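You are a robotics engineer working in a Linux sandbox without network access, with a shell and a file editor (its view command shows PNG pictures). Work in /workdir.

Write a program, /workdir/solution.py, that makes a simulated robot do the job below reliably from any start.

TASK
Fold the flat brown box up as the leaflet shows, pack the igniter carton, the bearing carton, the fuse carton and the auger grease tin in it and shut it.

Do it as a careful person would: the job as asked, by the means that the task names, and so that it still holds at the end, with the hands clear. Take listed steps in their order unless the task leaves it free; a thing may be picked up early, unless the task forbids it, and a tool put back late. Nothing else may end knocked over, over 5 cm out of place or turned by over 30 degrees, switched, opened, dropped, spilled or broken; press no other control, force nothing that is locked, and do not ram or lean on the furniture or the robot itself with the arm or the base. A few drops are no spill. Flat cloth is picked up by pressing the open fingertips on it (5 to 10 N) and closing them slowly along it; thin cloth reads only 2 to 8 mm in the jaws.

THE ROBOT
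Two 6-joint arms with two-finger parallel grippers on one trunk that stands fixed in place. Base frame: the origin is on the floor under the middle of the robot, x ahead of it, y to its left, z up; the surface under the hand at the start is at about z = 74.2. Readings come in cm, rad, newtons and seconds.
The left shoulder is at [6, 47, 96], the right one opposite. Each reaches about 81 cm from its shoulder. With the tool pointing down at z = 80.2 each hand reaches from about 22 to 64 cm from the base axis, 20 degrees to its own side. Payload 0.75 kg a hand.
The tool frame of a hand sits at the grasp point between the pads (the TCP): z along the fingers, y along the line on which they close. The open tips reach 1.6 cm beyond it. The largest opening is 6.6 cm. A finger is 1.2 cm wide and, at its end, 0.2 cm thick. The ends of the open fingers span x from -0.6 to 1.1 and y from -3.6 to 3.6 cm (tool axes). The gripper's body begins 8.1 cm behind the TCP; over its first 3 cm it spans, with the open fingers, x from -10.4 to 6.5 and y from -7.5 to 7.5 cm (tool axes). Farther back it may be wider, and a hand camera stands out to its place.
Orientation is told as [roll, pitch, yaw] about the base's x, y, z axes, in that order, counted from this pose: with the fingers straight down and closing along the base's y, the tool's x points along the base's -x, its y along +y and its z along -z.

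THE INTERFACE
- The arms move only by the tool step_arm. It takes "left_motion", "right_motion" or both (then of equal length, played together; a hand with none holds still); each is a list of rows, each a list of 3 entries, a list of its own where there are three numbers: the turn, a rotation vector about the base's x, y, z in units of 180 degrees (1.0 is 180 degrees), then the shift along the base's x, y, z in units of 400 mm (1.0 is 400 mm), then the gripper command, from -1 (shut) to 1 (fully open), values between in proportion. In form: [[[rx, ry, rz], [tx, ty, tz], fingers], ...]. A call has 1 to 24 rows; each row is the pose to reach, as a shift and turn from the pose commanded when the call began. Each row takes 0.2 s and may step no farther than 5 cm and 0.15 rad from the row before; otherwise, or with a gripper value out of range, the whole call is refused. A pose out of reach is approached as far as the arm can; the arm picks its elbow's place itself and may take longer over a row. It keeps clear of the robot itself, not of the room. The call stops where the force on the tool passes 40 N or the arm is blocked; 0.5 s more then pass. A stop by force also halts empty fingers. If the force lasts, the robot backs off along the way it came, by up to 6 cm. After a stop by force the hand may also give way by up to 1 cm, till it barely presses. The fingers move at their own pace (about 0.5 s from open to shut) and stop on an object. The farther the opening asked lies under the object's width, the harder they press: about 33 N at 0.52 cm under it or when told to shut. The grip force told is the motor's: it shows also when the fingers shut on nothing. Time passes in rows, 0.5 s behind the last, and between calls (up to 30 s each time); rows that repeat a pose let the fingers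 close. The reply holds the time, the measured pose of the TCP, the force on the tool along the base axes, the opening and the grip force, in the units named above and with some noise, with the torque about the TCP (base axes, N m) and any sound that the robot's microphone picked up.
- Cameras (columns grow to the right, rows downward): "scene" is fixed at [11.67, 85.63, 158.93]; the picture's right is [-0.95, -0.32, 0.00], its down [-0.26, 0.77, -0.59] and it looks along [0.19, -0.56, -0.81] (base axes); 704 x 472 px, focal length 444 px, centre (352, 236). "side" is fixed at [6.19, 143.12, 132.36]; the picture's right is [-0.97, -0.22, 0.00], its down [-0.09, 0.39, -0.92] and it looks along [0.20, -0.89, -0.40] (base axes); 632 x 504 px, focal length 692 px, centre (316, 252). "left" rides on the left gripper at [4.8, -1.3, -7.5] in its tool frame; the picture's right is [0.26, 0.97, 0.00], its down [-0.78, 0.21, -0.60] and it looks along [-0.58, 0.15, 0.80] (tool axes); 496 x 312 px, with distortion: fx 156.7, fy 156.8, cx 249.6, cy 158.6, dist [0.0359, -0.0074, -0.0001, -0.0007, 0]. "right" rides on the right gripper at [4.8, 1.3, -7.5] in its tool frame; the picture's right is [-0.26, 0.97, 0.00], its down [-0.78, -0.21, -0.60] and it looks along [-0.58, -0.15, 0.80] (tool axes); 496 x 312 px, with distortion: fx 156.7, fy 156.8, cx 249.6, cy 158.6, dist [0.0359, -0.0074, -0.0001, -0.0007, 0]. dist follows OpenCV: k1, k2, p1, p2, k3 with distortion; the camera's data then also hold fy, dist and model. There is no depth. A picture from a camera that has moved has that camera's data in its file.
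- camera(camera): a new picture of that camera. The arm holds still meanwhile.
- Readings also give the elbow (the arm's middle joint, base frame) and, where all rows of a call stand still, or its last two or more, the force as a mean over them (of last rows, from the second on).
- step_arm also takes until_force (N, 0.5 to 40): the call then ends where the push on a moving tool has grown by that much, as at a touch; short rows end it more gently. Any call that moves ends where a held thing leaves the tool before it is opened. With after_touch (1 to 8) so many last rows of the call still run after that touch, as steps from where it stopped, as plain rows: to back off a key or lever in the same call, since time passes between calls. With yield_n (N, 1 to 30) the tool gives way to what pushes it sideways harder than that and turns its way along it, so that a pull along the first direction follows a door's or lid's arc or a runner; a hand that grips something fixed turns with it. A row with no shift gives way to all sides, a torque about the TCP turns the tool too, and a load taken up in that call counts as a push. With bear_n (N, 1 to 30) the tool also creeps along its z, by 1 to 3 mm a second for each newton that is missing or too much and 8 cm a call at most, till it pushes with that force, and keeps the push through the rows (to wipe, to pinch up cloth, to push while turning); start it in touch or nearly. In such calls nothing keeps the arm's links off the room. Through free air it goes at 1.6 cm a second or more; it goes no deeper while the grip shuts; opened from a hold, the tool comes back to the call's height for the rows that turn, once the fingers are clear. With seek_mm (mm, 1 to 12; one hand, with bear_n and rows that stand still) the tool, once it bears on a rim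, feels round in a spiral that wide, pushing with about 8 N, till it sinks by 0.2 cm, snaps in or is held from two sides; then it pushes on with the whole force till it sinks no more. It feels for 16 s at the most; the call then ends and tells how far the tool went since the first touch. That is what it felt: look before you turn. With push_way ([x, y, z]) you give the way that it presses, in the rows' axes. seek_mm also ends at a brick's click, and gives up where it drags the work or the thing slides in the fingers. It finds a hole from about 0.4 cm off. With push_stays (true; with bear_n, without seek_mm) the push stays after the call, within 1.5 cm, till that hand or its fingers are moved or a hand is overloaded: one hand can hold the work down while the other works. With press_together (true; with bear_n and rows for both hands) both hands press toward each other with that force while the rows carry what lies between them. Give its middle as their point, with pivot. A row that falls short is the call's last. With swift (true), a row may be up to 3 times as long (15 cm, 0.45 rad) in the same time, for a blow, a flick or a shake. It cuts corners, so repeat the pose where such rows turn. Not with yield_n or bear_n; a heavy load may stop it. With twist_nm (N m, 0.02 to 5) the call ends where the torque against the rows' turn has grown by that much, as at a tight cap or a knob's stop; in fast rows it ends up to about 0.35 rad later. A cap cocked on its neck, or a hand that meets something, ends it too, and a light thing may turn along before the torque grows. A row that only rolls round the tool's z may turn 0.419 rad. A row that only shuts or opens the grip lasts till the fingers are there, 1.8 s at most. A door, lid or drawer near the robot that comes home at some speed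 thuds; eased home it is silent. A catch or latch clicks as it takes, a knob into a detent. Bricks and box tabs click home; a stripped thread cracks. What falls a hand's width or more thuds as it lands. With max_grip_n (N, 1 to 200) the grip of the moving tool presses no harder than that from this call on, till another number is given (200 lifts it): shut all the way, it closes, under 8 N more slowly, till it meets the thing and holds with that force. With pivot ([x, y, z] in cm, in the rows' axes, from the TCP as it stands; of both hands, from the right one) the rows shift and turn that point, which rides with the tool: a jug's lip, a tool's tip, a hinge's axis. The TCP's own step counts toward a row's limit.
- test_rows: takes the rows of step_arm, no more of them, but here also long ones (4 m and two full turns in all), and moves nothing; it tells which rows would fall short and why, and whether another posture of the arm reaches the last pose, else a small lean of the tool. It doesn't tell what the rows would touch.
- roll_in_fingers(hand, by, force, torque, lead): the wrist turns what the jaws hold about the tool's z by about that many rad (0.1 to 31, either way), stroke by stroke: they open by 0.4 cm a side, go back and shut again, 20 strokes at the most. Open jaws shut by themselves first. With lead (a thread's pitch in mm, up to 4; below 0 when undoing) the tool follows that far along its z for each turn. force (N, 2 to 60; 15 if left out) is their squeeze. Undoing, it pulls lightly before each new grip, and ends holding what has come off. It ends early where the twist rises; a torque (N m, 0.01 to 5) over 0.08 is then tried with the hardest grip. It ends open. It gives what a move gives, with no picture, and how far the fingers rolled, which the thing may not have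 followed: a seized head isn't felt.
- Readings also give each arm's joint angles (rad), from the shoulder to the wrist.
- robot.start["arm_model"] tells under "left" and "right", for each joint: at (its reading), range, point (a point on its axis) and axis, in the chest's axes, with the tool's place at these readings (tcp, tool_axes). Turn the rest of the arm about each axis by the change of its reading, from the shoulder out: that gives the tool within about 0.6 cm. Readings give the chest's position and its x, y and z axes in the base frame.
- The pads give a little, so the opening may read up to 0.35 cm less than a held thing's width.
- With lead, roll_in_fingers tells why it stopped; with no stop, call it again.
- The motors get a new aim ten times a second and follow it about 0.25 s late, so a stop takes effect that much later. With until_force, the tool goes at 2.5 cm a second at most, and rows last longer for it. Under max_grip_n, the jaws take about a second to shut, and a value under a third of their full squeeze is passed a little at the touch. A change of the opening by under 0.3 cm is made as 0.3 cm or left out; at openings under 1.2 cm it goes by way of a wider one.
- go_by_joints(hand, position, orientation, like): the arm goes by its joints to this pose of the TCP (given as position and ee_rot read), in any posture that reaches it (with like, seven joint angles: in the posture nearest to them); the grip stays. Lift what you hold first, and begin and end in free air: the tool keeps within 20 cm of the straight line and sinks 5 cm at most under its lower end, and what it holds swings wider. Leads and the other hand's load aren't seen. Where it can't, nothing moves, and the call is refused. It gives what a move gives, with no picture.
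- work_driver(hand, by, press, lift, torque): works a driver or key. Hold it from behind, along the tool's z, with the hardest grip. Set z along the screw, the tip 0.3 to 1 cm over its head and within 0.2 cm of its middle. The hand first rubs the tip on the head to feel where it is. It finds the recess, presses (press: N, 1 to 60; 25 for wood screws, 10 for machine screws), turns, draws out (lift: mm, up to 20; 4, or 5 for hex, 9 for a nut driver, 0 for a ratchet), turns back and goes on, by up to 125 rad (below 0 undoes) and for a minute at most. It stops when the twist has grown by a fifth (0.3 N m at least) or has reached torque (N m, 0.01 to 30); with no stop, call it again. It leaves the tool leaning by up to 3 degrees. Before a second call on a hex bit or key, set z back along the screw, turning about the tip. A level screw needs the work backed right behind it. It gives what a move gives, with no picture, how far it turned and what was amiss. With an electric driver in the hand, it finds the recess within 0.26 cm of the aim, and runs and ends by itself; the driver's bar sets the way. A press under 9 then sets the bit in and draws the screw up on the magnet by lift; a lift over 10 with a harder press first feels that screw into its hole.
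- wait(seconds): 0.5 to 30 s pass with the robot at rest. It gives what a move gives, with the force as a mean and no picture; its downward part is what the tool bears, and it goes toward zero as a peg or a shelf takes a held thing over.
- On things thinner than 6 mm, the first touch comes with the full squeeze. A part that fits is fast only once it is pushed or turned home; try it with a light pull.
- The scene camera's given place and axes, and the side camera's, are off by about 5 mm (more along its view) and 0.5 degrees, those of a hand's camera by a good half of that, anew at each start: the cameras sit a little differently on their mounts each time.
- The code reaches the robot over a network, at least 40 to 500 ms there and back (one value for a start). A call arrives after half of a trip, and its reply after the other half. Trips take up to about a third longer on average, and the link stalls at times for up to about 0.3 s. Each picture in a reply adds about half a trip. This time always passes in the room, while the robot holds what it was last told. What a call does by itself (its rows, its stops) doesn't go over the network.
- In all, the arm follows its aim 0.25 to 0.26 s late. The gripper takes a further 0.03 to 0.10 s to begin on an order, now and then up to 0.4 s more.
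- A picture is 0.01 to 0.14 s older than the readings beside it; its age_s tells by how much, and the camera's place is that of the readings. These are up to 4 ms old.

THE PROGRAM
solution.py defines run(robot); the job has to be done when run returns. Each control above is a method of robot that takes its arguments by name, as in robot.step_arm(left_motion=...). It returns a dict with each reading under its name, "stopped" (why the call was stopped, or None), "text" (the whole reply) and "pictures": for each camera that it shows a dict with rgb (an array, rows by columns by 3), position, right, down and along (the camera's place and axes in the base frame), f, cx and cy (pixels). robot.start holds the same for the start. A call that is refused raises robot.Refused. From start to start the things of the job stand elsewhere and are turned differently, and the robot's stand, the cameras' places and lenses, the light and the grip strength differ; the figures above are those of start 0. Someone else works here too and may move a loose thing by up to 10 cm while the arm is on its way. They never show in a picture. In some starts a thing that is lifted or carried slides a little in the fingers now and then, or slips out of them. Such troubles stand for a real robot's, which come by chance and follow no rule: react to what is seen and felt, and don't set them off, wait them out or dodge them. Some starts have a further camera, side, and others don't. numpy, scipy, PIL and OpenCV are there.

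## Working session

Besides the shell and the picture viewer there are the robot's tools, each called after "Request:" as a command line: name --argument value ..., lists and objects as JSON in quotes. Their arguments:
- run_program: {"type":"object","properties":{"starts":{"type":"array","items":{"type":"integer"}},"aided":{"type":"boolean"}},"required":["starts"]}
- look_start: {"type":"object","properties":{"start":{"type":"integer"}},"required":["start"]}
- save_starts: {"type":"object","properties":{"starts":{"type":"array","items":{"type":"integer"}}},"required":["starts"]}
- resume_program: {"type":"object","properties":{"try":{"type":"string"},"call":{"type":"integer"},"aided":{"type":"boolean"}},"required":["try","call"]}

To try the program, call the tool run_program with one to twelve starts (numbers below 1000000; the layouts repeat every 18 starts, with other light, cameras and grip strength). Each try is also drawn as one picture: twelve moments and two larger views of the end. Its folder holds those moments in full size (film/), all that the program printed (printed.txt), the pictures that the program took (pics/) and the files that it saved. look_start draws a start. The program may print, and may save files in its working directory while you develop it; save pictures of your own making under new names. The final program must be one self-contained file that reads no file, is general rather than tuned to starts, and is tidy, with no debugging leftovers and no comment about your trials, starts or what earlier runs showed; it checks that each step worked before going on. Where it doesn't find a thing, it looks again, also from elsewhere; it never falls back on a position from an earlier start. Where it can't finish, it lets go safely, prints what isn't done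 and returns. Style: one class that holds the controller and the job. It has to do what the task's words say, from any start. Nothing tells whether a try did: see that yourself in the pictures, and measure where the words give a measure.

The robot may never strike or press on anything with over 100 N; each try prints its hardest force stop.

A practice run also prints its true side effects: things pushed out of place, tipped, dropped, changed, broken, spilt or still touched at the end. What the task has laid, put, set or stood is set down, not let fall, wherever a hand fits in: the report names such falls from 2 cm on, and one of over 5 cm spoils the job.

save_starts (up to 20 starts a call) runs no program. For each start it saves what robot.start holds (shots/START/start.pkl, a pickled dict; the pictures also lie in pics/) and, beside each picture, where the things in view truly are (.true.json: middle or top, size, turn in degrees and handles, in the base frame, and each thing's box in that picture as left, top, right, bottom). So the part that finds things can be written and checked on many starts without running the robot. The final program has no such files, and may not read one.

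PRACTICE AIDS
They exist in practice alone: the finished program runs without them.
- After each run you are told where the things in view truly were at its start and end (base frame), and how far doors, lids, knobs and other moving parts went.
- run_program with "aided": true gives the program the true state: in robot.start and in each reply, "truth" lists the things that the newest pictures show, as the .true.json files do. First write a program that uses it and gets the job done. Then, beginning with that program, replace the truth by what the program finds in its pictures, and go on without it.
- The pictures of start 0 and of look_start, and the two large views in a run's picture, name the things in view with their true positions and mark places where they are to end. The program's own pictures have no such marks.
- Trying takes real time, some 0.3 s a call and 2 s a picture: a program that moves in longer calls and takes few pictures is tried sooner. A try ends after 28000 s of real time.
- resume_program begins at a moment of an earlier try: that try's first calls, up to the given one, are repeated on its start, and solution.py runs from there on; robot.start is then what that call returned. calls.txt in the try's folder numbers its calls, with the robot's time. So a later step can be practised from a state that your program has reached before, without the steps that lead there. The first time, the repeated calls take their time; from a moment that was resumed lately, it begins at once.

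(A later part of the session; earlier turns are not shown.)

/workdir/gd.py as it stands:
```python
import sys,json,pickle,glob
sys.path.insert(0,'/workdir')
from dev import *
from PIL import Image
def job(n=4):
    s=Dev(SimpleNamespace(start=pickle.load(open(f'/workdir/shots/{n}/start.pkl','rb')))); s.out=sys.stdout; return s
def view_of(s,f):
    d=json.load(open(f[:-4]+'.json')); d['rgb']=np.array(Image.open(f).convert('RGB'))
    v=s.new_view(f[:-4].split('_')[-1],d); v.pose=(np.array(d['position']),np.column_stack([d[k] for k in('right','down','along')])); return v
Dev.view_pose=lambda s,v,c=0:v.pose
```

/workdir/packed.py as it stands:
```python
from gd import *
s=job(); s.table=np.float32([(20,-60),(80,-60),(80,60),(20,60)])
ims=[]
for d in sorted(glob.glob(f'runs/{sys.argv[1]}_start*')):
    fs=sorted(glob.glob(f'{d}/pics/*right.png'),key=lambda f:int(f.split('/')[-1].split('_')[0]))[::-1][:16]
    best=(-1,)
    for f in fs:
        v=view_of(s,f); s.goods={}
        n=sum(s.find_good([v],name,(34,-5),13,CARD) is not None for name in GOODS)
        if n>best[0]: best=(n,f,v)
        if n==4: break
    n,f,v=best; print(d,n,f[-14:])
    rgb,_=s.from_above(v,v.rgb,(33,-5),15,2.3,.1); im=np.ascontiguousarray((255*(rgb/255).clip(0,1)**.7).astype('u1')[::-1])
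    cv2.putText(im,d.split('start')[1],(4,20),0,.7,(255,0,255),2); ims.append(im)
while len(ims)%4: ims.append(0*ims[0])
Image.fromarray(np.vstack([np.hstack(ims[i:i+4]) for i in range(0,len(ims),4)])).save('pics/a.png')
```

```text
truly, at the start (base frame, cm): flat brown box middle [36.3, 9.4, 74.3], turned 3.0 degrees; igniter carton middle [39.6, -16.9, 75.3], turned -72.0 degrees; flat brown box inside top [36.3, 9.5, 74.5], turned 3.0 degrees; bearing carton middle [51.0, -24.7, 75.2], turned 140.0 degrees; fuse carton middle [36.7, -28.7, 75.2], turned -78.0 degrees; auger grease tin middle [53.1, -12.4, 75.3], turned -42.0 degrees; flat brown box front wall middle [37.0, -2.3, 74.3], turned to -0.0 degrees (shut 90.0, open 0.0); flat brown box wall top middle [37.2, -5.0, 74.3], turned to -0.0 degrees (shut 90.0, open 0.0); flat brown box left side middle [23.7, 8.6, 74.3], turned to 0.0 degrees (shut 90.0, open 0.0); flat brown box inner wall middle [37.4, -7.8, 74.3], turned to 0.0 degrees (shut 90.0, open 0.0); flat brown box left front ear middle [24.5, -3.1, 74.3], turned to -0.0 degrees (shut 90.0, open 0.0); flat brown box right side middle [48.9, 10.1, 74.3], turned to 0.0 degrees (shut 90.0, open 0.0); flat brown box right front ear middle [49.6, -1.6, 74.3], turned to -0.0 degrees (shut 90.0, open 0.0); flat brown box back wall middle [35.7, 21.0, 74.3], turned to -0.0 degrees (shut 90.0, open 0.0); flat brown box left back ear middle [23.1, 20.2, 74.3], turned to 0.0 degrees (shut 90.0, open 0.0); flat brown box right back ear middle [48.2, 21.7, 74.3], turned to 0.0 degrees (shut 90.0, open 0.0)
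truly, at the end (base frame, cm): flat brown box inside top [34.1, -4.4, 74.5], turned -3.0 degrees; flat brown box wall top middle [33.6, -13.4, 79.3], turned to 82.6 degrees (shut 90.0, open 0.0); flat brown box front wall middle [33.6, -13.7, 76.8], turned to 89.5 degrees (shut 90.0, open 0.0); flat brown box inner wall middle [33.6, -13.0, 76.9], turned to 96.5 degrees (shut 90.0, open 0.0); flat brown box lid flap middle [33.6, -12.6, 76.6], turned to 85.1 degrees (shut 90.0, open 0.0); flat brown box back wall middle [34.7, 4.7, 76.8], turned to 87.6 degrees (shut 90.0, open 0.0); flat brown box lid middle [34.2, -3.8, 78.9], turned to 94.6 degrees (shut 90.0, open 0.0); flat brown box left lid wing middle [24.6, -3.5, 77.0], turned to 95.5 degrees (shut 90.0, open 0.0); flat brown box left side middle [24.0, -4.0, 76.8], turned to 90.1 degrees (shut 90.0, open 0.0); flat brown box right lid wing middle [43.6, -4.7, 77.0], turned to 95.8 degrees (shut 90.0, open 0.0); flat brown box right side middle [44.2, -5.1, 76.8], turned to 90.2 degrees (shut 90.0, open 0.0); box leaflet middle [76.3, 11.2, 87.5], turned -80.0 degrees
truly, parts that move: flat brown box front wall turns from 90 (shut) to 0 (open) degrees: -0 at the start, -0 to 90 on the way, 89.5 at the end; flat brown box wall top turns from 90 (shut) to 0 (open) degrees: -0 at the start, -0 to 97.5 on the way, 82.6 at the end; flat brown box left side turns from 90 (shut) to 0 (open) degrees: 0 at the start, 0 to 149.8 on the way, 90.1 at the end; flat brown box inner wall turns from 90 (shut) to 0 (open) degrees: 0 at the start, 0 to 110.1 on the way, 96.5 at the end; flat brown box left front ear turns from 90 (shut) to 0 (open) degrees: -0 at the start, -41.2 to 158.6 on the way, 89.6 at the end; flat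 brown box right side turns from 90 (shut) to 0 (open) degrees: 0 at the start, 0 to 147.4 on the way, 90.2 at the end; flat brown box right front ear turns from 90 (shut) to 0 (open) degrees: -0 at the start, -31.1 to 157.8 on the way, 89.6 at the end; flat brown box back wall turns from 90 (shut) to 0 (open) degrees: -0 at the start, -0.9 to 90.5 on the way, 87.6 at the end
The box is folded, packed and shut.

start 167: the program ran to its end; ended at 1120 s after 682 calls; force stops 0; side effects: none; picture: runs/101_start167/film.png
truly, at the start (base frame, cm): flat brown box middle [47.6, 28.1, 74.3], turned 20.0 degrees; igniter carton middle [39.0, -0.2, 75.3], turned 118.0 degrees; flat brown box inside top [47.6, 28.2, 74.5], turned 20.0 degrees; bearing carton middle [51.8, -13.1, 75.2], turned 29.0 degrees; fuse carton middle [27.9, -6.9, 75.2], turned 99.0 degrees; auger grease tin middle [50.7, -1.6, 75.3], turned -59.0 degrees; flat brown box left front ear middle [39.8, 12.8, 74.3], turned to -0.0 degrees (shut 90.0, open 0.0); flat brown box left side middle [35.8, 23.8, 74.3], turned to 0.0 degrees (shut 90.0, open 0.0); flat brown box inner wall middle [53.5, 11.9, 74.3], turned to 0.0 degrees (shut 90.0, open 0.0); flat brown box left back ear middle [31.9, 34.7, 74.3], turned to 0.0 degrees (shut 90.0, open 0.0); flat brown box wall top middle [52.5, 14.5, 74.3], turned to -0.0 degrees (shut 90.0, open 0.0); flat brown box front wall middle [51.6, 17.1, 74.3], turned to -0.0 degrees (shut 90.0, open 0.0); flat brown box back wall middle [43.7, 39.0, 74.3], turned to -0.0 degrees (shut 90.0, open 0.0); flat brown box left lid wing middle [28.9, 45.8, 74.3], turned to 0.0 degrees (shut 90.0, open 0.0)
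truly, at the end (base frame, cm): flat brown box inside top [34.3, -5.4, 74.5], turned -4.0 degrees; flat brown box wall top middle [33.7, -14.4, 79.3], turned to 83.0 degrees (shut 90.0, open 0.0); flat brown box front wall middle [33.7, -14.7, 76.8], turned to 89.5 degrees (shut 90.0, open 0.0); flat brown box inner wall middle [33.7, -14.0, 76.9], turned to 96.1 degrees (shut 90.0, open 0.0); flat brown box lid flap middle [33.8, -13.6, 76.6], turned to 85.2 degrees (shut 90.0, open 0.0); flat brown box back wall middle [35.0, 3.7, 76.8], turned to 87.6 degrees (shut 90.0, open 0.0); flat brown box lid middle [34.4, -4.9, 78.9], turned to 94.6 degrees (shut 90.0, open 0.0); flat brown box left lid wing middle [24.9, -4.4, 77.0], turned to 95.8 degrees (shut 90.0, open 0.0); flat brown box right side middle [44.4, -6.3, 76.8], turned to 90.3 degrees (shut 90.0, open 0.0); flat brown box left side middle [24.2, -4.8, 76.8], turned to 90.3 degrees (shut 90.0, open 0.0)
truly, parts that move: flat brown box left front ear turns from 90 (shut) to 0 (open) degrees: -0 at the start, -47 to 159.2 on the way, 89.6 at the end; flat brown box left side turns from 90 (shut) to 0 (open) degrees: 0 at the start, 0 to 151.3 on the way, 90.3 at the end; flat brown box inner wall turns from 90 (shut) to 0 (open) degrees: 0 at the start, 0 to 110.2 on the way, 96.1 at the end; flat brown box left back ear turns from 90 (shut) to 0 (open) degrees: 0 at the start, -47 to 163.5 on the way, 90 at the end; flat brown box wall top turns from 90 (shut) to 0 (open) degrees: -0 at the start, -0 to 97.5 on the way, 83 at the end; flat brown box front wall turns from 90 (shut) to 0 (open) degrees: -0 at the start, -0.2 to 90 on the way, 89.5 at the end; flat brown box back wall turns from 90 (shut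) to 0 (open) degrees: -0 at the start, -0.9 to 90.5 on the way, 87.6 at the end; flat brown box left lid wing turns from 90 (shut) to 0 (open) degrees: 0 at the start, 0 to 172 on the way, 95.8 at the end
The box is folded, packed and shut.

start 168: the program ran to its end; ended at 879 s after 652 calls; force stops 1, the hardest at 40 N; side effects: none; picture: runs/101_start168/film.png
truly, at the start (base frame, cm): flat brown box middle [38.7, 18.2, 74.3], turned -11.0 degrees; igniter carton middle [28.8, -9.0, 75.3], turned -131.0 degrees; flat brown box inside top [38.7, 18.4, 74.5], turned -11.0 degrees; bearing carton middle [54.3, -9.2, 75.2], turned 97.0 degrees; fuse carton middle [47.2, -16.6, 75.2], turned 105.0 degrees; auger grease tin middle [45.0, -8.5, 75.3], turned 15.0 degrees; flat brown box back wall middle [40.8, 29.6, 74.3], turned to -0.0 degrees (shut 90.0, open 0.0); flat brown box right side middle [51.1, 15.9, 74.3], turned to 0.0 degrees (shut 90.0, open 0.0); flat brown box left side middle [26.3, 20.5, 74.3], turned to 0.0 degrees (shut 90.0, open 0.0); flat brown box right back ear middle [53.2, 27.3, 74.3], turned to 0.0 degrees (shut 90.0, open 0.0); flat brown box left back ear middle [28.4, 31.9, 74.3], turned to 0.0 degrees (shut 90.0, open 0.0); flat brown box front wall middle [36.6, 6.8, 74.3], turned to -0.0 degrees (shut 90.0, open 0.0); flat brown box lid middle [42.9, 40.5, 74.3], turned to 0.0 degrees (shut 90.0, open 0.0); flat brown box wall top middle [36.0, 4.0, 74.3], turned to -0.0 degrees (shut 90.0, open 0.0); flat brown box right front ear middle [48.9, 4.3, 74.3], turned to -0.0 degrees (shut 90.0, open 0.0); flat brown box left front ear middle [24.1, 9.0, 74.3], turned to -0.0 degrees (shut 90.0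, open 0.0)
truly, at the end (base frame, cm): flat brown box middle [34.1, -5.2, 74.3], turned -3.0 degrees; flat brown box inside top [34.2, -5.0, 74.5], turned -3.0 degrees; flat brown box wall top middle [33.6, -14.0, 79.3], turned to 82.9 degrees (shut 90.0, open 0.0); flat brown box front wall middle [33.6, -14.3, 76.8], turned to 89.5 degrees (shut 90.0, open 0.0); flat brown box inner wall middle [33.6, -13.6, 76.9], turned to 96.2 degrees (shut 90.0, open 0.0); flat brown box lid flap middle [33.7, -13.2, 76.6], turned to 85.1 degrees (shut 90.0, open 0.0); flat brown box back wall middle [34.7, 4.1, 76.8], turned to 87.6 degrees (shut 90.0, open 0.0); flat brown box lid middle [34.2, -4.5, 78.9], turned to 94.6 degrees (shut 90.0, open 0.0); flat brown box left lid wing middle [24.6, -4.2, 77.0], turned to 94.5 degrees (shut 90.0, open 0.0); flat brown box left side middle [24.0, -4.6, 76.8], turned to 90.3 degrees (shut 90.0, open 0.0); flat brown box right side middle [44.3, -5.8, 76.8], turned to 90.2 degrees (shut 90.0, open 0.0); box leaflet middle [69.4, 24.2, 87.5], turned -100.0 degrees
truly, parts that move: flat brown box back wall turns from 90 (shut) to 0 (open) degrees: -0 at the start, -0.4 to 90.5 on the way, 87.6 at the end; flat brown box right side turns from 90 (shut) to 0 (open) degrees: 0 at the start, 0 to 148 on the way, 90.2 at the end; flat brown box left side turns from 90 (shut) to 0 (open) degrees: 0 at the start, 0 to 150.3 on the way, 90.3 at the end; flat brown box right back ear turns from 90 (shut) to 0 (open) degrees: 0 at the start, -33.6 to 165.1 on the way, 90 at the end; flat brown box left back ear turns from 90 (shut) to 0 (open) degrees: 0 at the start, -42.7 to 162.7 on the way, 90 at the end; flat brown box front wall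 turns from 90 (shut) to 0 (open) degrees: -0 at the start, -0 to 90.5 on the way, 89.5 at the end; flat brown box lid turns from 90 (shut) to 0 (open) degrees: 0 at the start, -7.4 to 94.7 on the way, 94.6 at the end; flat brown box wall top turns from 90 (shut) to 0 (open) degrees: -0 at the start, -0 to 97.3 on the way, 82.9 at the end
The box is folded, packed and shut.

start 170: the program ran to its end; ended at 980 s after 711 calls; force stops 1, the hardest at 40 N; side effects: none; picture: runs/101_start170/film.png
truly, at the start (base frame, cm): flat brown box middle [28.5, 28.2, 74.3], turned 4.0 degrees; igniter carton middle [29.8, -0.2, 75.3], turned 6.0 degrees; flat brown box inside top [28.5, 28.4, 74.5], turned 4.0 degrees; bearing carton middle [24.4, -9.7, 75.2], turned -98.0 degrees; fuse carton middle [40.3, -20.4, 75.2], turned -111.0 degrees; auger grease tin middle [44.3, 0.4, 75.3], turned 168.0 degrees; flat brown box right side middle [41.1, 29.2, 74.3], turned to 0.0 degrees (shut 90.0, open 0.0); flat brown box inner wall middle [29.8, 11.1, 74.3], turned to 0.0 degrees (shut 90.0, open 0.0); flat brown box right back ear middle [40.2, 40.7, 74.3], turned to 0.0 degrees (shut 90.0, open 0.0); flat brown box wall top middle [29.6, 13.8, 74.3], turned to -0.0 degrees (shut 90.0, open 0.0); flat brown box right front ear middle [42.0, 17.5, 74.3], turned to -0.0 degrees (shut 90.0, open 0.0); box leaflet middle [64.6, 27.3, 87.5], turned -103.0 degrees; flat brown box back wall middle [27.6, 39.8, 74.3], turned to -0.0 degrees (shut 90.0, open 0.0); flat brown box front wall middle [29.4, 16.6, 74.3], turned to -0.0 degrees (shut 90.0, open 0.0); flat brown box right lid wing middle [38.3, 52.1, 74.3], turned to 0.0 degrees (shut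 90.0, open 0.0); flat brown box left front ear middle [16.8, 15.5, 74.3], turned to -0.0 degrees (shut 90.0, open 0.0)
truly, at the end (base frame, cm): flat brown box inside top [34.5, -4.1, 74.5], turned -4.0 degrees; flat brown box wall top middle [33.9, -13.1, 79.3], turned to 82.9 degrees (shut 90.0, open 0.0); flat brown box front wall middle [33.9, -13.4, 76.8], turned to 89.5 degrees (shut 90.0, open 0.0); flat brown box inner wall middle [33.9, -12.7, 76.9], turned to 96.2 degrees (shut 90.0, open 0.0); flat brown box lid flap middle [34.0, -12.2, 76.6], turned to 85.1 degrees (shut 90.0, open 0.0); flat brown box back wall middle [35.1, 5.0, 76.8], turned to 87.6 degrees (shut 90.0, open 0.0); flat brown box lid middle [34.5, -3.5, 78.9], turned to 94.6 degrees (shut 90.0, open 0.0); flat brown box left side middle [24.4, -3.5, 76.8], turned to 90.8 degrees (shut 90.0, open 0.0); flat brown box right lid wing middle [44.1, -4.4, 77.0], turned to 92.7 degrees (shut 90.0, open 0.0); flat brown box right side middle [44.6, -4.9, 76.8], turned to 89.9 degrees (shut 90.0, open 0.0); box leaflet middle [64.8, 27.3, 87.5], turned -103.0 degrees
truly, parts that move: flat brown box right side turns from 90 (shut) to 0 (open) degrees: 0 at the start, 0 to 146.6 on the way, 89.9 at the end; flat brown box inner wall turns from 90 (shut) to 0 (open) degrees: 0 at the start, 0 to 109.8 on the way, 96.2 at the end; flat brown box right back ear turns from 90 (shut) to 0 (open) degrees: 0 at the start, -27.9 to 165.5 on the way, 90 at the end; flat brown box wall top turns from 90 (shut) to 0 (open) degrees: -0 at the start, -0 to 97.4 on the way, 82.9 at the end; flat brown box right front ear turns from 90 (shut) to 0 (open) degrees: -0 at the start, -27.9 to 157.3 on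 the way, 89.6 at the end; flat brown box back wall turns from 90 (shut) to 0 (open) degrees: -0 at the start, -0.7 to 90.5 on the way, 87.6 at the end; flat brown box front wall turns from 90 (shut) to 0 (open) degrees: -0 at the start, -0.4 to 90.5 on the way, 89.5 at the end; flat brown box right lid wing turns from 90 (shut) to 0 (open) degrees: 0 at the start, 0 to 172 on the way, 92.7 at the end
The box is folded, packed and shut.

start 171: the program ran to its end; ended at 898 s after 621 calls; force stops 0; side effects: none; picture: runs/101_start171/film.png
truly, at the start (base frame, cm): flat brown box middle [28.5, 15.0, 74.3], turned 23.0 degrees; igniter carton middle [35.4, -37.2, 75.3], turned 180.0 degrees; flat brown box inside top [28.4, 15.2, 74.5], turned 23.0 degrees; bearing carton middle [21.9, -25.7, 75.2], turned -153.0 degrees; fuse carton middle [43.8, -10.2, 75.2], turned 83.0 degrees; auger grease tin middle [25.2, -14.2, 75.3], turned -73.0 degrees; flat brown box front wall middle [33.0, 4.3, 74.3], turned to -0.0 degrees (shut 90.0, open 0.0); flat brown box wall top middle [34.0, 1.7, 74.3], turned to -0.0 degrees (shut 90.0, open 0.0); flat brown box inner wall middle [35.1, -0.8, 74.3], turned to -0.0 degrees (shut 90.0, open 0.0); flat brown box right front ear middle [44.6, 9.0, 74.3], turned to -0.0 degrees (shut 90.0, open 0.0); flat brown box right side middle [40.2, 19.8, 74.3], turned to 0.0 degrees (shut 90.0, open 0.0); flat brown box left front ear middle [21.4, -0.7, 74.3], turned to -0.0 degrees (shut 90.0, open 0.0); flat brown box left side middle [16.8, 10.2, 74.3], turned to 0.0 degrees (shut 90.0, open 0.0); box leaflet middle [60.7, 19.2, 87.5], turned -87.0 degrees; flat brown box back wall middle [24.0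, 25.8, 74.3], turned to -0.0 degrees (shut 90.0, open 0.0); flat brown box right back ear middle [35.7, 30.5, 74.3], turned to 0.0 degrees (shut 90.0, open 0.0)
truly, at the end (base frame, cm): flat brown box inside top [34.4, -3.3, 74.5], turned -3.0 degrees; flat brown box wall top middle [33.8, -12.3, 79.3], turned to 82.5 degrees (shut 90.0, open 0.0); flat brown box front wall middle [33.8, -12.7, 76.8], turned to 89.5 degrees (shut 90.0, open 0.0); flat brown box inner wall middle [33.8, -12.0, 76.9], turned to 96.6 degrees (shut 90.0, open 0.0); flat brown box lid flap middle [33.9, -11.5, 76.6], turned to 85.2 degrees (shut 90.0, open 0.0); flat brown box back wall middle [34.9, 5.7, 76.8], turned to 87.6 degrees (shut 90.0, open 0.0); flat brown box lid middle [34.4, -2.8, 78.9], turned to 94.6 degrees (shut 90.0, open 0.0); flat brown box left lid wing middle [24.9, -2.5, 77.0], turned to 94.7 degrees (shut 90.0, open 0.0); flat brown box left side middle [24.3, -2.9, 76.8], turned to 91.0 degrees (shut 90.0, open 0.0); flat brown box right side middle [44.5, -4.1, 76.8], turned to 90.3 degrees (shut 90.0, open 0.0); box leaflet middle [60.8, 19.2, 87.5], turned -87.0 degrees
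truly, parts that move: flat brown box front wall turns from 90 (shut) to 0 (open) degrees: -0 at the start, -0.6 to 89.9 on the way, 89.5 at the end; flat brown box wall top turns from 90 (shut) to 0 (open) degrees: -0 at the start, -0 to 97.6 on the way, 82.5 at the end; flat brown box inner wall turns from 90 (shut) to 0 (open) degrees: -0 at the start, -0 to 108.6 on the way, 96.6 at the end; flat brown box right front ear turns from 90 (shut) to 0 (open) degrees: -0 at the start, -28.2 to 156.7 on the way, 89.6 at the end; flat brown box right side turns from 90 (shut) to 0 (open) degrees: 0 at the start, 0 to 146.9 on the way, 90.3 at the end; flat brown box left front ear turns from 90 (shut) to 0 (open) degrees: -0 at the start, -36.9 to 157.8 on the way, 89.6 at the end; flat brown box left side turns from 90 (shut) to 0 (open) degrees: 0 at the start, 0 to 148.9 on the way, 91 at the end; flat brown box back wall turns from 90 (shut) to 0 (open) degrees: -0 at the start, -0.7 to 90.5 on the way, 87.6 at the end
The box is folded, packed and shut.

start 172: the program ran to its end; ended at 836 s after 614 calls; force stops 0; side effects: none; picture: runs/101_start172/film.png
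truly, at the start (base frame, cm): flat brown box middle [38.1, 10.4, 74.3], turned 0.0 degrees; igniter carton middle [33.0, -20.9, 75.3], turned 33.0 degrees; flat brown box inside top [38.1, 10.6, 74.5], turned 0.0 degrees; bearing carton middle [33.4, -35.6, 75.2], turned -99.0 degrees; fuse carton middle [44.6, -30.0, 75.2], turned -36.0 degrees; auger grease tin middle [56.9, -8.2, 75.3], turned -125.0 degrees; flat brown box front wall middle [38.2, -1.2, 74.3], turned to -0.0 degrees (shut 90.0, open 0.0); flat brown box wall top middle [38.2, -4.0, 74.3], turned to -0.0 degrees (shut 90.0, open 0.0); flat brown box left side middle [25.5, 10.3, 74.3], turned to 0.0 degrees (shut 90.0, open 0.0); flat brown box left front ear middle [25.6, -1.4, 74.3], turned to -0.0 degrees (shut 90.0, open 0.0); flat brown box inner wall middle [38.2, -6.7, 74.3], turned to 0.0 degrees (shut 90.0, open 0.0); flat brown box right side middle [50.7, 10.5, 74.3], turned to 0.0 degrees (shut 90.0, open 0.0); flat brown box right front ear middle [50.8, -1.3, 74.3], turned to -0.0 degrees (shut 90.0, open 0.0); flat brown box back wall middle [38.0, 22.0, 74.3], turned to -0.0 degrees (shut 90.0, open 0.0); flat brown box left back ear middle [25.4, 21.9, 74.3], turned to 0.0 degrees (shut 90.0, open 0.0); flat brown box right back ear middle [50.6, 22.1, 74.3], turned to 0.0 degrees (shut 90.0, open 0.0)
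truly, at the end (base frame, cm): flat brown box inside top [34.3, -4.2, 74.5], turned -4.0 degrees; flat brown box wall top middle [33.7, -13.2, 79.3], turned to 89.0 degrees (shut 90.0, open 0.0); flat brown box front wall middle [33.7, -13.5, 76.8], turned to 89.4 degrees (shut 90.0, open 0.0); flat brown box inner wall middle [33.7, -12.8, 76.9], turned to 90.2 degrees (shut 90.0, open 0.0); flat brown box lid flap middle [33.8, -12.3, 76.6], turned to 85.1 degrees (shut 90.0, open 0.0); flat brown box back wall middle [34.9, 4.9, 76.8], turned to 87.6 degrees (shut 90.0, open 0.0); flat brown box lid middle [34.3, -3.6, 78.9], turned to 94.6 degrees (shut 90.0, open 0.0); flat brown box left side middle [24.2, -3.7, 76.8], turned to 90.3 degrees (shut 90.0, open 0.0); flat brown box right lid wing middle [43.9, -4.5, 77.0], turned to 92.8 degrees (shut 90.0, open 0.0); flat brown box right side middle [44.4, -5.0, 76.8], turned to 90.2 degrees (shut 90.0, open 0.0); box leaflet middle [65.6, 20.1, 87.5], turned -85.0 degrees
truly, parts that move: flat brown box front wall turns from 90 (shut) to 0 (open) degrees: -0 at the start, -0.9 to 90.5 on the way, 89.4 at the end; flat brown box wall top turns from 90 (shut) to 0 (open) degrees: -0 at the start, -0 to 97.3 on the way, 89 at the end; flat brown box left side turns from 90 (shut) to 0 (open) degrees: 0 at the start, 0 to 151.4 on the way, 90.3 at the end; flat brown box left front ear turns from 90 (shut) to 0 (open) degrees: -0 at the start, -47.2 to 157.9 on the way, 89.6 at the end; flat brown box inner wall turns from 90 (shut) to 0 (open) degrees: 0 at the start, 0 to 110.3 on the way, 90.2 at the end; flat brown box right side turns from 90 (shut) to 0 (open) degrees: 0 at the start, 0 to 147.4 on the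 way, 90.2 at the end; flat brown box right front ear turns from 90 (shut) to 0 (open) degrees: -0 at the start, -31.1 to 157.8 on the way, 89.6 at the end; flat brown box back wall turns from 90 (shut) to 0 (open) degrees: -0 at the start, -0.5 to 90.5 on the way, 87.6 at the end
The box is folded, packed and shut.

start 173: the program ran to its end; ended at 922 s after 628 calls; force stops 0; side effects: none; picture: runs/101_start173/film.png
truly, at the start (base frame, cm): flat brown box middle [34.3, 12.0, 74.3], turned 9.0 degrees; igniter carton middle [41.0, -10.7, 75.3], turned 24.0 degrees; flat brown box inside top [34.2, 12.2, 74.5], turned 9.0 degrees; bearing carton middle [46.8, -24.1, 75.2], turned 48.0 degrees; fuse carton middle [57.3, -8.2, 75.2], turned 66.0 degrees; auger grease tin middle [32.9, -19.4, 75.3], turned -171.0 degrees; flat brown box back wall middle [32.4, 23.5, 74.3], turned to -0.0 degrees (shut 90.0, open 0.0); flat brown box left side middle [21.8, 10.1, 74.3], turned to 0.0 degrees (shut 90.0, open 0.0); flat brown box front wall middle [36.1, 0.6, 74.3], turned to -0.0 degrees (shut 90.0, open 0.0); flat brown box right side middle [46.7, 14.0, 74.3], turned to 0.0 degrees (shut 90.0, open 0.0); flat brown box wall top middle [36.5, -2.2, 74.3], turned to -0.0 degrees (shut 90.0, open 0.0); flat brown box left back ear middle [20.0, 21.5, 74.3], turned to 0.0 degrees (shut 90.0, open 0.0); flat brown box left front ear middle [23.6, -1.5, 74.3], turned to -0.0 degrees (shut 90.0, open 0.0); flat brown box right back ear middle [44.9, 25.4, 74.3], turned to 0.0 degrees (shut 90.0, open 0.0); flat brown box inner wall middle [36.9, -4.9, 74.3], turned to 0.0 degrees (shut 90.0, open 0.0); flat brown box right front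 ear middle [48.5, 2.4, 74.3], turned to -0.0 degrees (shut 90.0, open 0.0)
truly, at the end (base frame, cm): flat brown box inside top [34.4, -5.1, 74.5], turned -3.0 degrees; flat brown box wall top middle [33.9, -14.1, 79.3], turned to 86.7 degrees (shut 90.0, open 0.0); flat brown box front wall middle [33.9, -14.4, 76.8], turned to 89.4 degrees (shut 90.0, open 0.0); flat brown box inner wall middle [33.9, -13.7, 76.9], turned to 92.5 degrees (shut 90.0, open 0.0); flat brown box lid flap middle [34.0, -13.3, 76.6], turned to 85.1 degrees (shut 90.0, open 0.0); flat brown box back wall middle [35.0, 4.0, 76.8], turned to 87.6 degrees (shut 90.0, open 0.0); flat brown box lid middle [34.5, -4.6, 78.9], turned to 94.6 degrees (shut 90.0, open 0.0); flat brown box left side middle [24.3, -4.7, 76.8], turned to 90.4 degrees (shut 90.0, open 0.0); flat brown box right side middle [44.5, -5.9, 76.8], turned to 90.4 degrees (shut 90.0, open 0.0); box leaflet middle [69.3, 26.0, 87.5], turned -97.0 degrees
truly, parts that move: flat brown box back wall turns from 90 (shut) to 0 (open) degrees: -0 at the start, -0.8 to 90.5 on the way, 87.6 at the end; flat brown box left side turns from 90 (shut) to 0 (open) degrees: 0 at the start, 0 to 152.2 on the way, 90.4 at the end; flat brown box front wall turns from 90 (shut) to 0 (open) degrees: -0 at the start, -2.3 to 90 on the way, 89.4 at the end; flat brown box right side turns from 90 (shut) to 0 (open) degrees: 0 at the start, 0 to 146.8 on the way, 90.4 at the end; flat brown box wall top turns from 90 (shut) to 0 (open) degrees: -0 at the start, -0.1 to 97.4 on the way, 86.7 at the end; flat brown box left back ear turns from 90 (shut) to 0 (open) degrees: 0 at the start, -50.1 to 163.2 on the way, 90 at the end; flat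 brown box left front ear turns from 90 (shut) to 0 (open) degrees: -0 at the start, -50.2 to 157.4 on the way, 89.6 at the end; flat brown box right back ear turns from 90 (shut) to 0 (open) degrees: 0 at the start, -27.9 to 164.1 on the way, 90 at the end
The box is folded, packed and shut.

start 174: the program ran to its end; ended at 1151 s after 692 calls; force stops 0; side effects: none; picture: runs/101_start174/film.png
truly, at the start (base frame, cm): flat brown box middle [40.1, 10.2, 74.3], turned 23.0 degrees; igniter carton middle [37.2, -23.3, 75.3], turned -79.0 degrees; flat brown box inside top [40.0, 10.4, 74.5], turned 23.0 degrees; bearing carton middle [52.7, -25.2, 75.2], turned -90.0 degrees; fuse carton middle [48.3, -16.1, 75.2], turned 92.0 degrees; auger grease tin middle [49.2, -38.7, 75.3], turned -178.0 degrees; flat brown box left side middle [28.5, 5.3, 74.3], turned to 0.0 degrees (shut 90.0, open 0.0); flat brown box left back ear middle [23.9, 15.9, 74.3], turned to 0.0 degrees (shut 90.0, open 0.0); flat brown box left front ear middle [33.1, -5.5, 74.3], turned to -0.0 degrees (shut 90.0, open 0.0); flat brown box back wall middle [35.5, 20.9, 74.3], turned to -0.0 degrees (shut 90.0, open 0.0); flat brown box front wall middle [44.6, -0.5, 74.3], turned to -0.0 degrees (shut 90.0, open 0.0); flat brown box wall top middle [45.7, -3.0, 74.3], turned to -0.0 degrees (shut 90.0, open 0.0); flat brown box left lid wing middle [20.3, 26.9, 74.3], turned to 0.0 degrees (shut 90.0, open 0.0); flat brown box inner wall middle [46.8, -5.5, 74.3], turned to -0.0 degrees (shut 90.0, open 0.0); flat brown box lid middle [31.1, 31.1, 74.3], turned to -0.0 degrees (shut 90.0, open 0.0); flat brown box right side middle [51.7, 15.2, 74.3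], turned to 0.0 degrees (shut 90.0, open 0.0)
truly, at the end (base frame, cm): flat brown box inside top [34.0, -4.5, 74.5], turned -5.0 degrees; flat brown box wall top middle [33.2, -13.4, 79.3], turned to 82.5 degrees (shut 90.0, open 0.0); flat brown box front wall middle [33.2, -13.8, 76.8], turned to 89.5 degrees (shut 90.0, open 0.0); flat brown box inner wall middle [33.2, -13.1, 76.9], turned to 96.6 degrees (shut 90.0, open 0.0); flat brown box lid flap middle [33.3, -12.6, 76.6], turned to 85.2 degrees (shut 90.0, open 0.0); flat brown box back wall middle [34.8, 4.6, 76.8], turned to 87.6 degrees (shut 90.0, open 0.0); flat brown box lid middle [34.1, -3.9, 78.9], turned to 94.6 degrees (shut 90.0, open 0.0); flat brown box left lid wing middle [24.5, -3.3, 77.0], turned to 94.1 degrees (shut 90.0, open 0.0); flat brown box left side middle [23.9, -3.7, 76.8], turned to 90.8 degrees (shut 90.0, open 0.0); flat brown box right side middle [44.1, -5.5, 76.8], turned to 90.2 degrees (shut 90.0, open 0.0); box leaflet middle [73.3, 3.8, 87.5], turned -88.0 degrees
truly, parts that move: flat brown box left side turns from 90 (shut) to 0 (open) degrees: 0 at the start, 0 to 149.5 on the way, 90.8 at the end; flat brown box left back ear turns from 90 (shut) to 0 (open) degrees: 0 at the start, -40.1 to 164.9 on the way, 90 at the end; flat brown box left front ear turns from 90 (shut) to 0 (open) degrees: -0 at the start, -40.1 to 157.8 on the way, 89.6 at the end; flat brown box back wall turns from 90 (shut) to 0 (open) degrees: -0 at the start, -0.7 to 90.5 on the way, 87.6 at the end; flat brown box front wall turns from 90 (shut) to 0 (open) degrees: -0 at the start, -0.3 to 90 on the way, 89.5 at the end; flat brown box wall top turns from 90 (shut) to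 0 (open) degrees: -0 at the start, -0 to 97.3 on the way, 82.5 at the end; flat brown box left lid wing turns from 90 (shut) to 0 (open) degrees: 0 at the start, 0 to 172 on the way, 94.1 at the end; flat brown box inner wall turns from 90 (shut) to 0 (open) degrees: -0 at the start, -0 to 110.4 on the way, 96.6 at the end
The box is folded, packed and shut.

start 175: the program ran to its end; ended at 977 s after 712 calls; force stops 0; side effects: none; picture: runs/101_start175/film.png
truly, at the start (base frame, cm): flat brown box middle [44.7, 22.0, 74.3], turned -12.0 degrees; igniter carton middle [28.3, -7.6, 75.3], turned 7.0 degrees; flat brown box inside top [44.7, 22.2, 74.5], turned -12.0 degrees; bearing carton middle [38.4, -11.9, 75.2], turned 160.0 degrees; fuse carton middle [40.4, -22.1, 75.2], turned 9.0 degrees; auger grease tin middle [48.5, -3.1, 75.3], turned 100.0 degrees; flat brown box inner wall middle [41.2, 5.2, 74.3], turned to 0.0 degrees (shut 90.0, open 0.0); flat brown box left side middle [32.3, 24.6, 74.3], turned to 0.0 degrees (shut 90.0, open 0.0); flat brown box wall top middle [41.7, 7.9, 74.3], turned to -0.0 degrees (shut 90.0, open 0.0); flat brown box left front ear middle [29.9, 13.1, 74.3], turned to -0.0 degrees (shut 90.0, open 0.0); flat brown box front wall middle [42.3, 10.6, 74.3], turned to -0.0 degrees (shut 90.0, open 0.0); flat brown box left back ear middle [34.7, 35.9, 74.3], turned to 0.0 degrees (shut 90.0, open 0.0); flat brown box back wall middle [47.1, 33.4, 74.3], turned to -0.0 degrees (shut 90.0, open 0.0); flat brown box right front ear middle [54.6, 7.9, 74.3], turned to -0.0 degrees (shut 90.0, open 0.0); flat brown box right side middle [57.0, 19.4, 74.3], turned to 0.0 degrees (shut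 90.0, open 0.0); flat brown box right back ear middle [59.4, 30.8, 74.3], turned to 0.0 degrees (shut 90.0, open 0.0)
truly, at the end (base frame, cm): flat brown box middle [34.5, -5.1, 74.3], turned -4.0 degrees; flat brown box inside top [34.5, -4.9, 74.5], turned -4.0 degrees; flat brown box wall top middle [33.9, -13.9, 79.3], turned to 82.3 degrees (shut 90.0, open 0.0); flat brown box front wall middle [33.8, -14.3, 76.8], turned to 89.5 degrees (shut 90.0, open 0.0); flat brown box inner wall middle [33.9, -13.6, 76.9], turned to 96.8 degrees (shut 90.0, open 0.0); flat brown box lid flap middle [33.9, -13.1, 76.6], turned to 85.1 degrees (shut 90.0, open 0.0); flat brown box back wall middle [35.2, 4.1, 76.8], turned to 87.6 degrees (shut 90.0, open 0.0); flat brown box lid middle [34.6, -4.4, 78.9], turned to 94.6 degrees (shut 90.0, open 0.0); flat brown box left lid wing middle [25.1, -4.0, 77.0], turned to 96.8 degrees (shut 90.0, open 0.0); flat brown box right side middle [44.6, -5.8, 76.8], turned to 90.3 degrees (shut 90.0, open 0.0); flat brown box left side middle [24.4, -4.4, 76.8], turned to 90.2 degrees (shut 90.0, open 0.0); box leaflet middle [74.0, 23.0, 87.5], turned -90.0 degrees
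truly, parts that move: flat brown box inner wall turns from 90 (shut) to 0 (open) degrees: 0 at the start, 0 to 110.1 on the way, 96.8 at the end; flat brown box left side turns from 90 (shut) to 0 (open) degrees: 0 at the start, 0 to 156.7 on the way, 90.2 at the end; flat brown box wall top turns from 90 (shut) to 0 (open) degrees: -0 at the start, -0 to 97.5 on the way, 82.3 at the end; flat brown box left front ear turns from 90 (shut) to 0 (open) degrees: -0 at the start, -65.3 to 158.2 on the way, 89.6 at the end; flat brown box front wall turns from 90 (shut) to 0 (open) degrees: -0 at the start, -0 to 90 on the way, 89.5 at the end; flat brown box left back ear turns from 90 (shut) to 0 (open) degrees: 0 at the start, -65.2 to 164 on the way, 89.5 at the end; flat brown box back wall turns from 90 (shut) to 0 (open) degrees: -0 at the start, -1 to 90.5 on the way, 87.6 at the end; flat brown box right front ear turns from 90 (shut) to 0 (open) degrees: -0 at the start, -48.2 to 156.7 on the way, 89.6 at the end
The box is folded, packed and shut.
```

```bash
cd /workdir; cp solution.py safe_5.py; python3 packed.py 101
```

```text
runs/101_start163 4 /618_right.png
runs/101_start164 4 /661_right.png
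runs/101_start165 4 /702_right.png
runs/101_start166 4 /618_right.png
runs/101_start167 4 /690_right.png
runs/101_start168 4 /653_right.png
runs/101_start170 4 /715_right.png
runs/101_start171 3 /626_right.png
runs/101_start172 4 /618_right.png
runs/101_start173 4 /632_right.png
runs/101_start174 4 /700_right.png
runs/101_start175 4 /717_right.png
```

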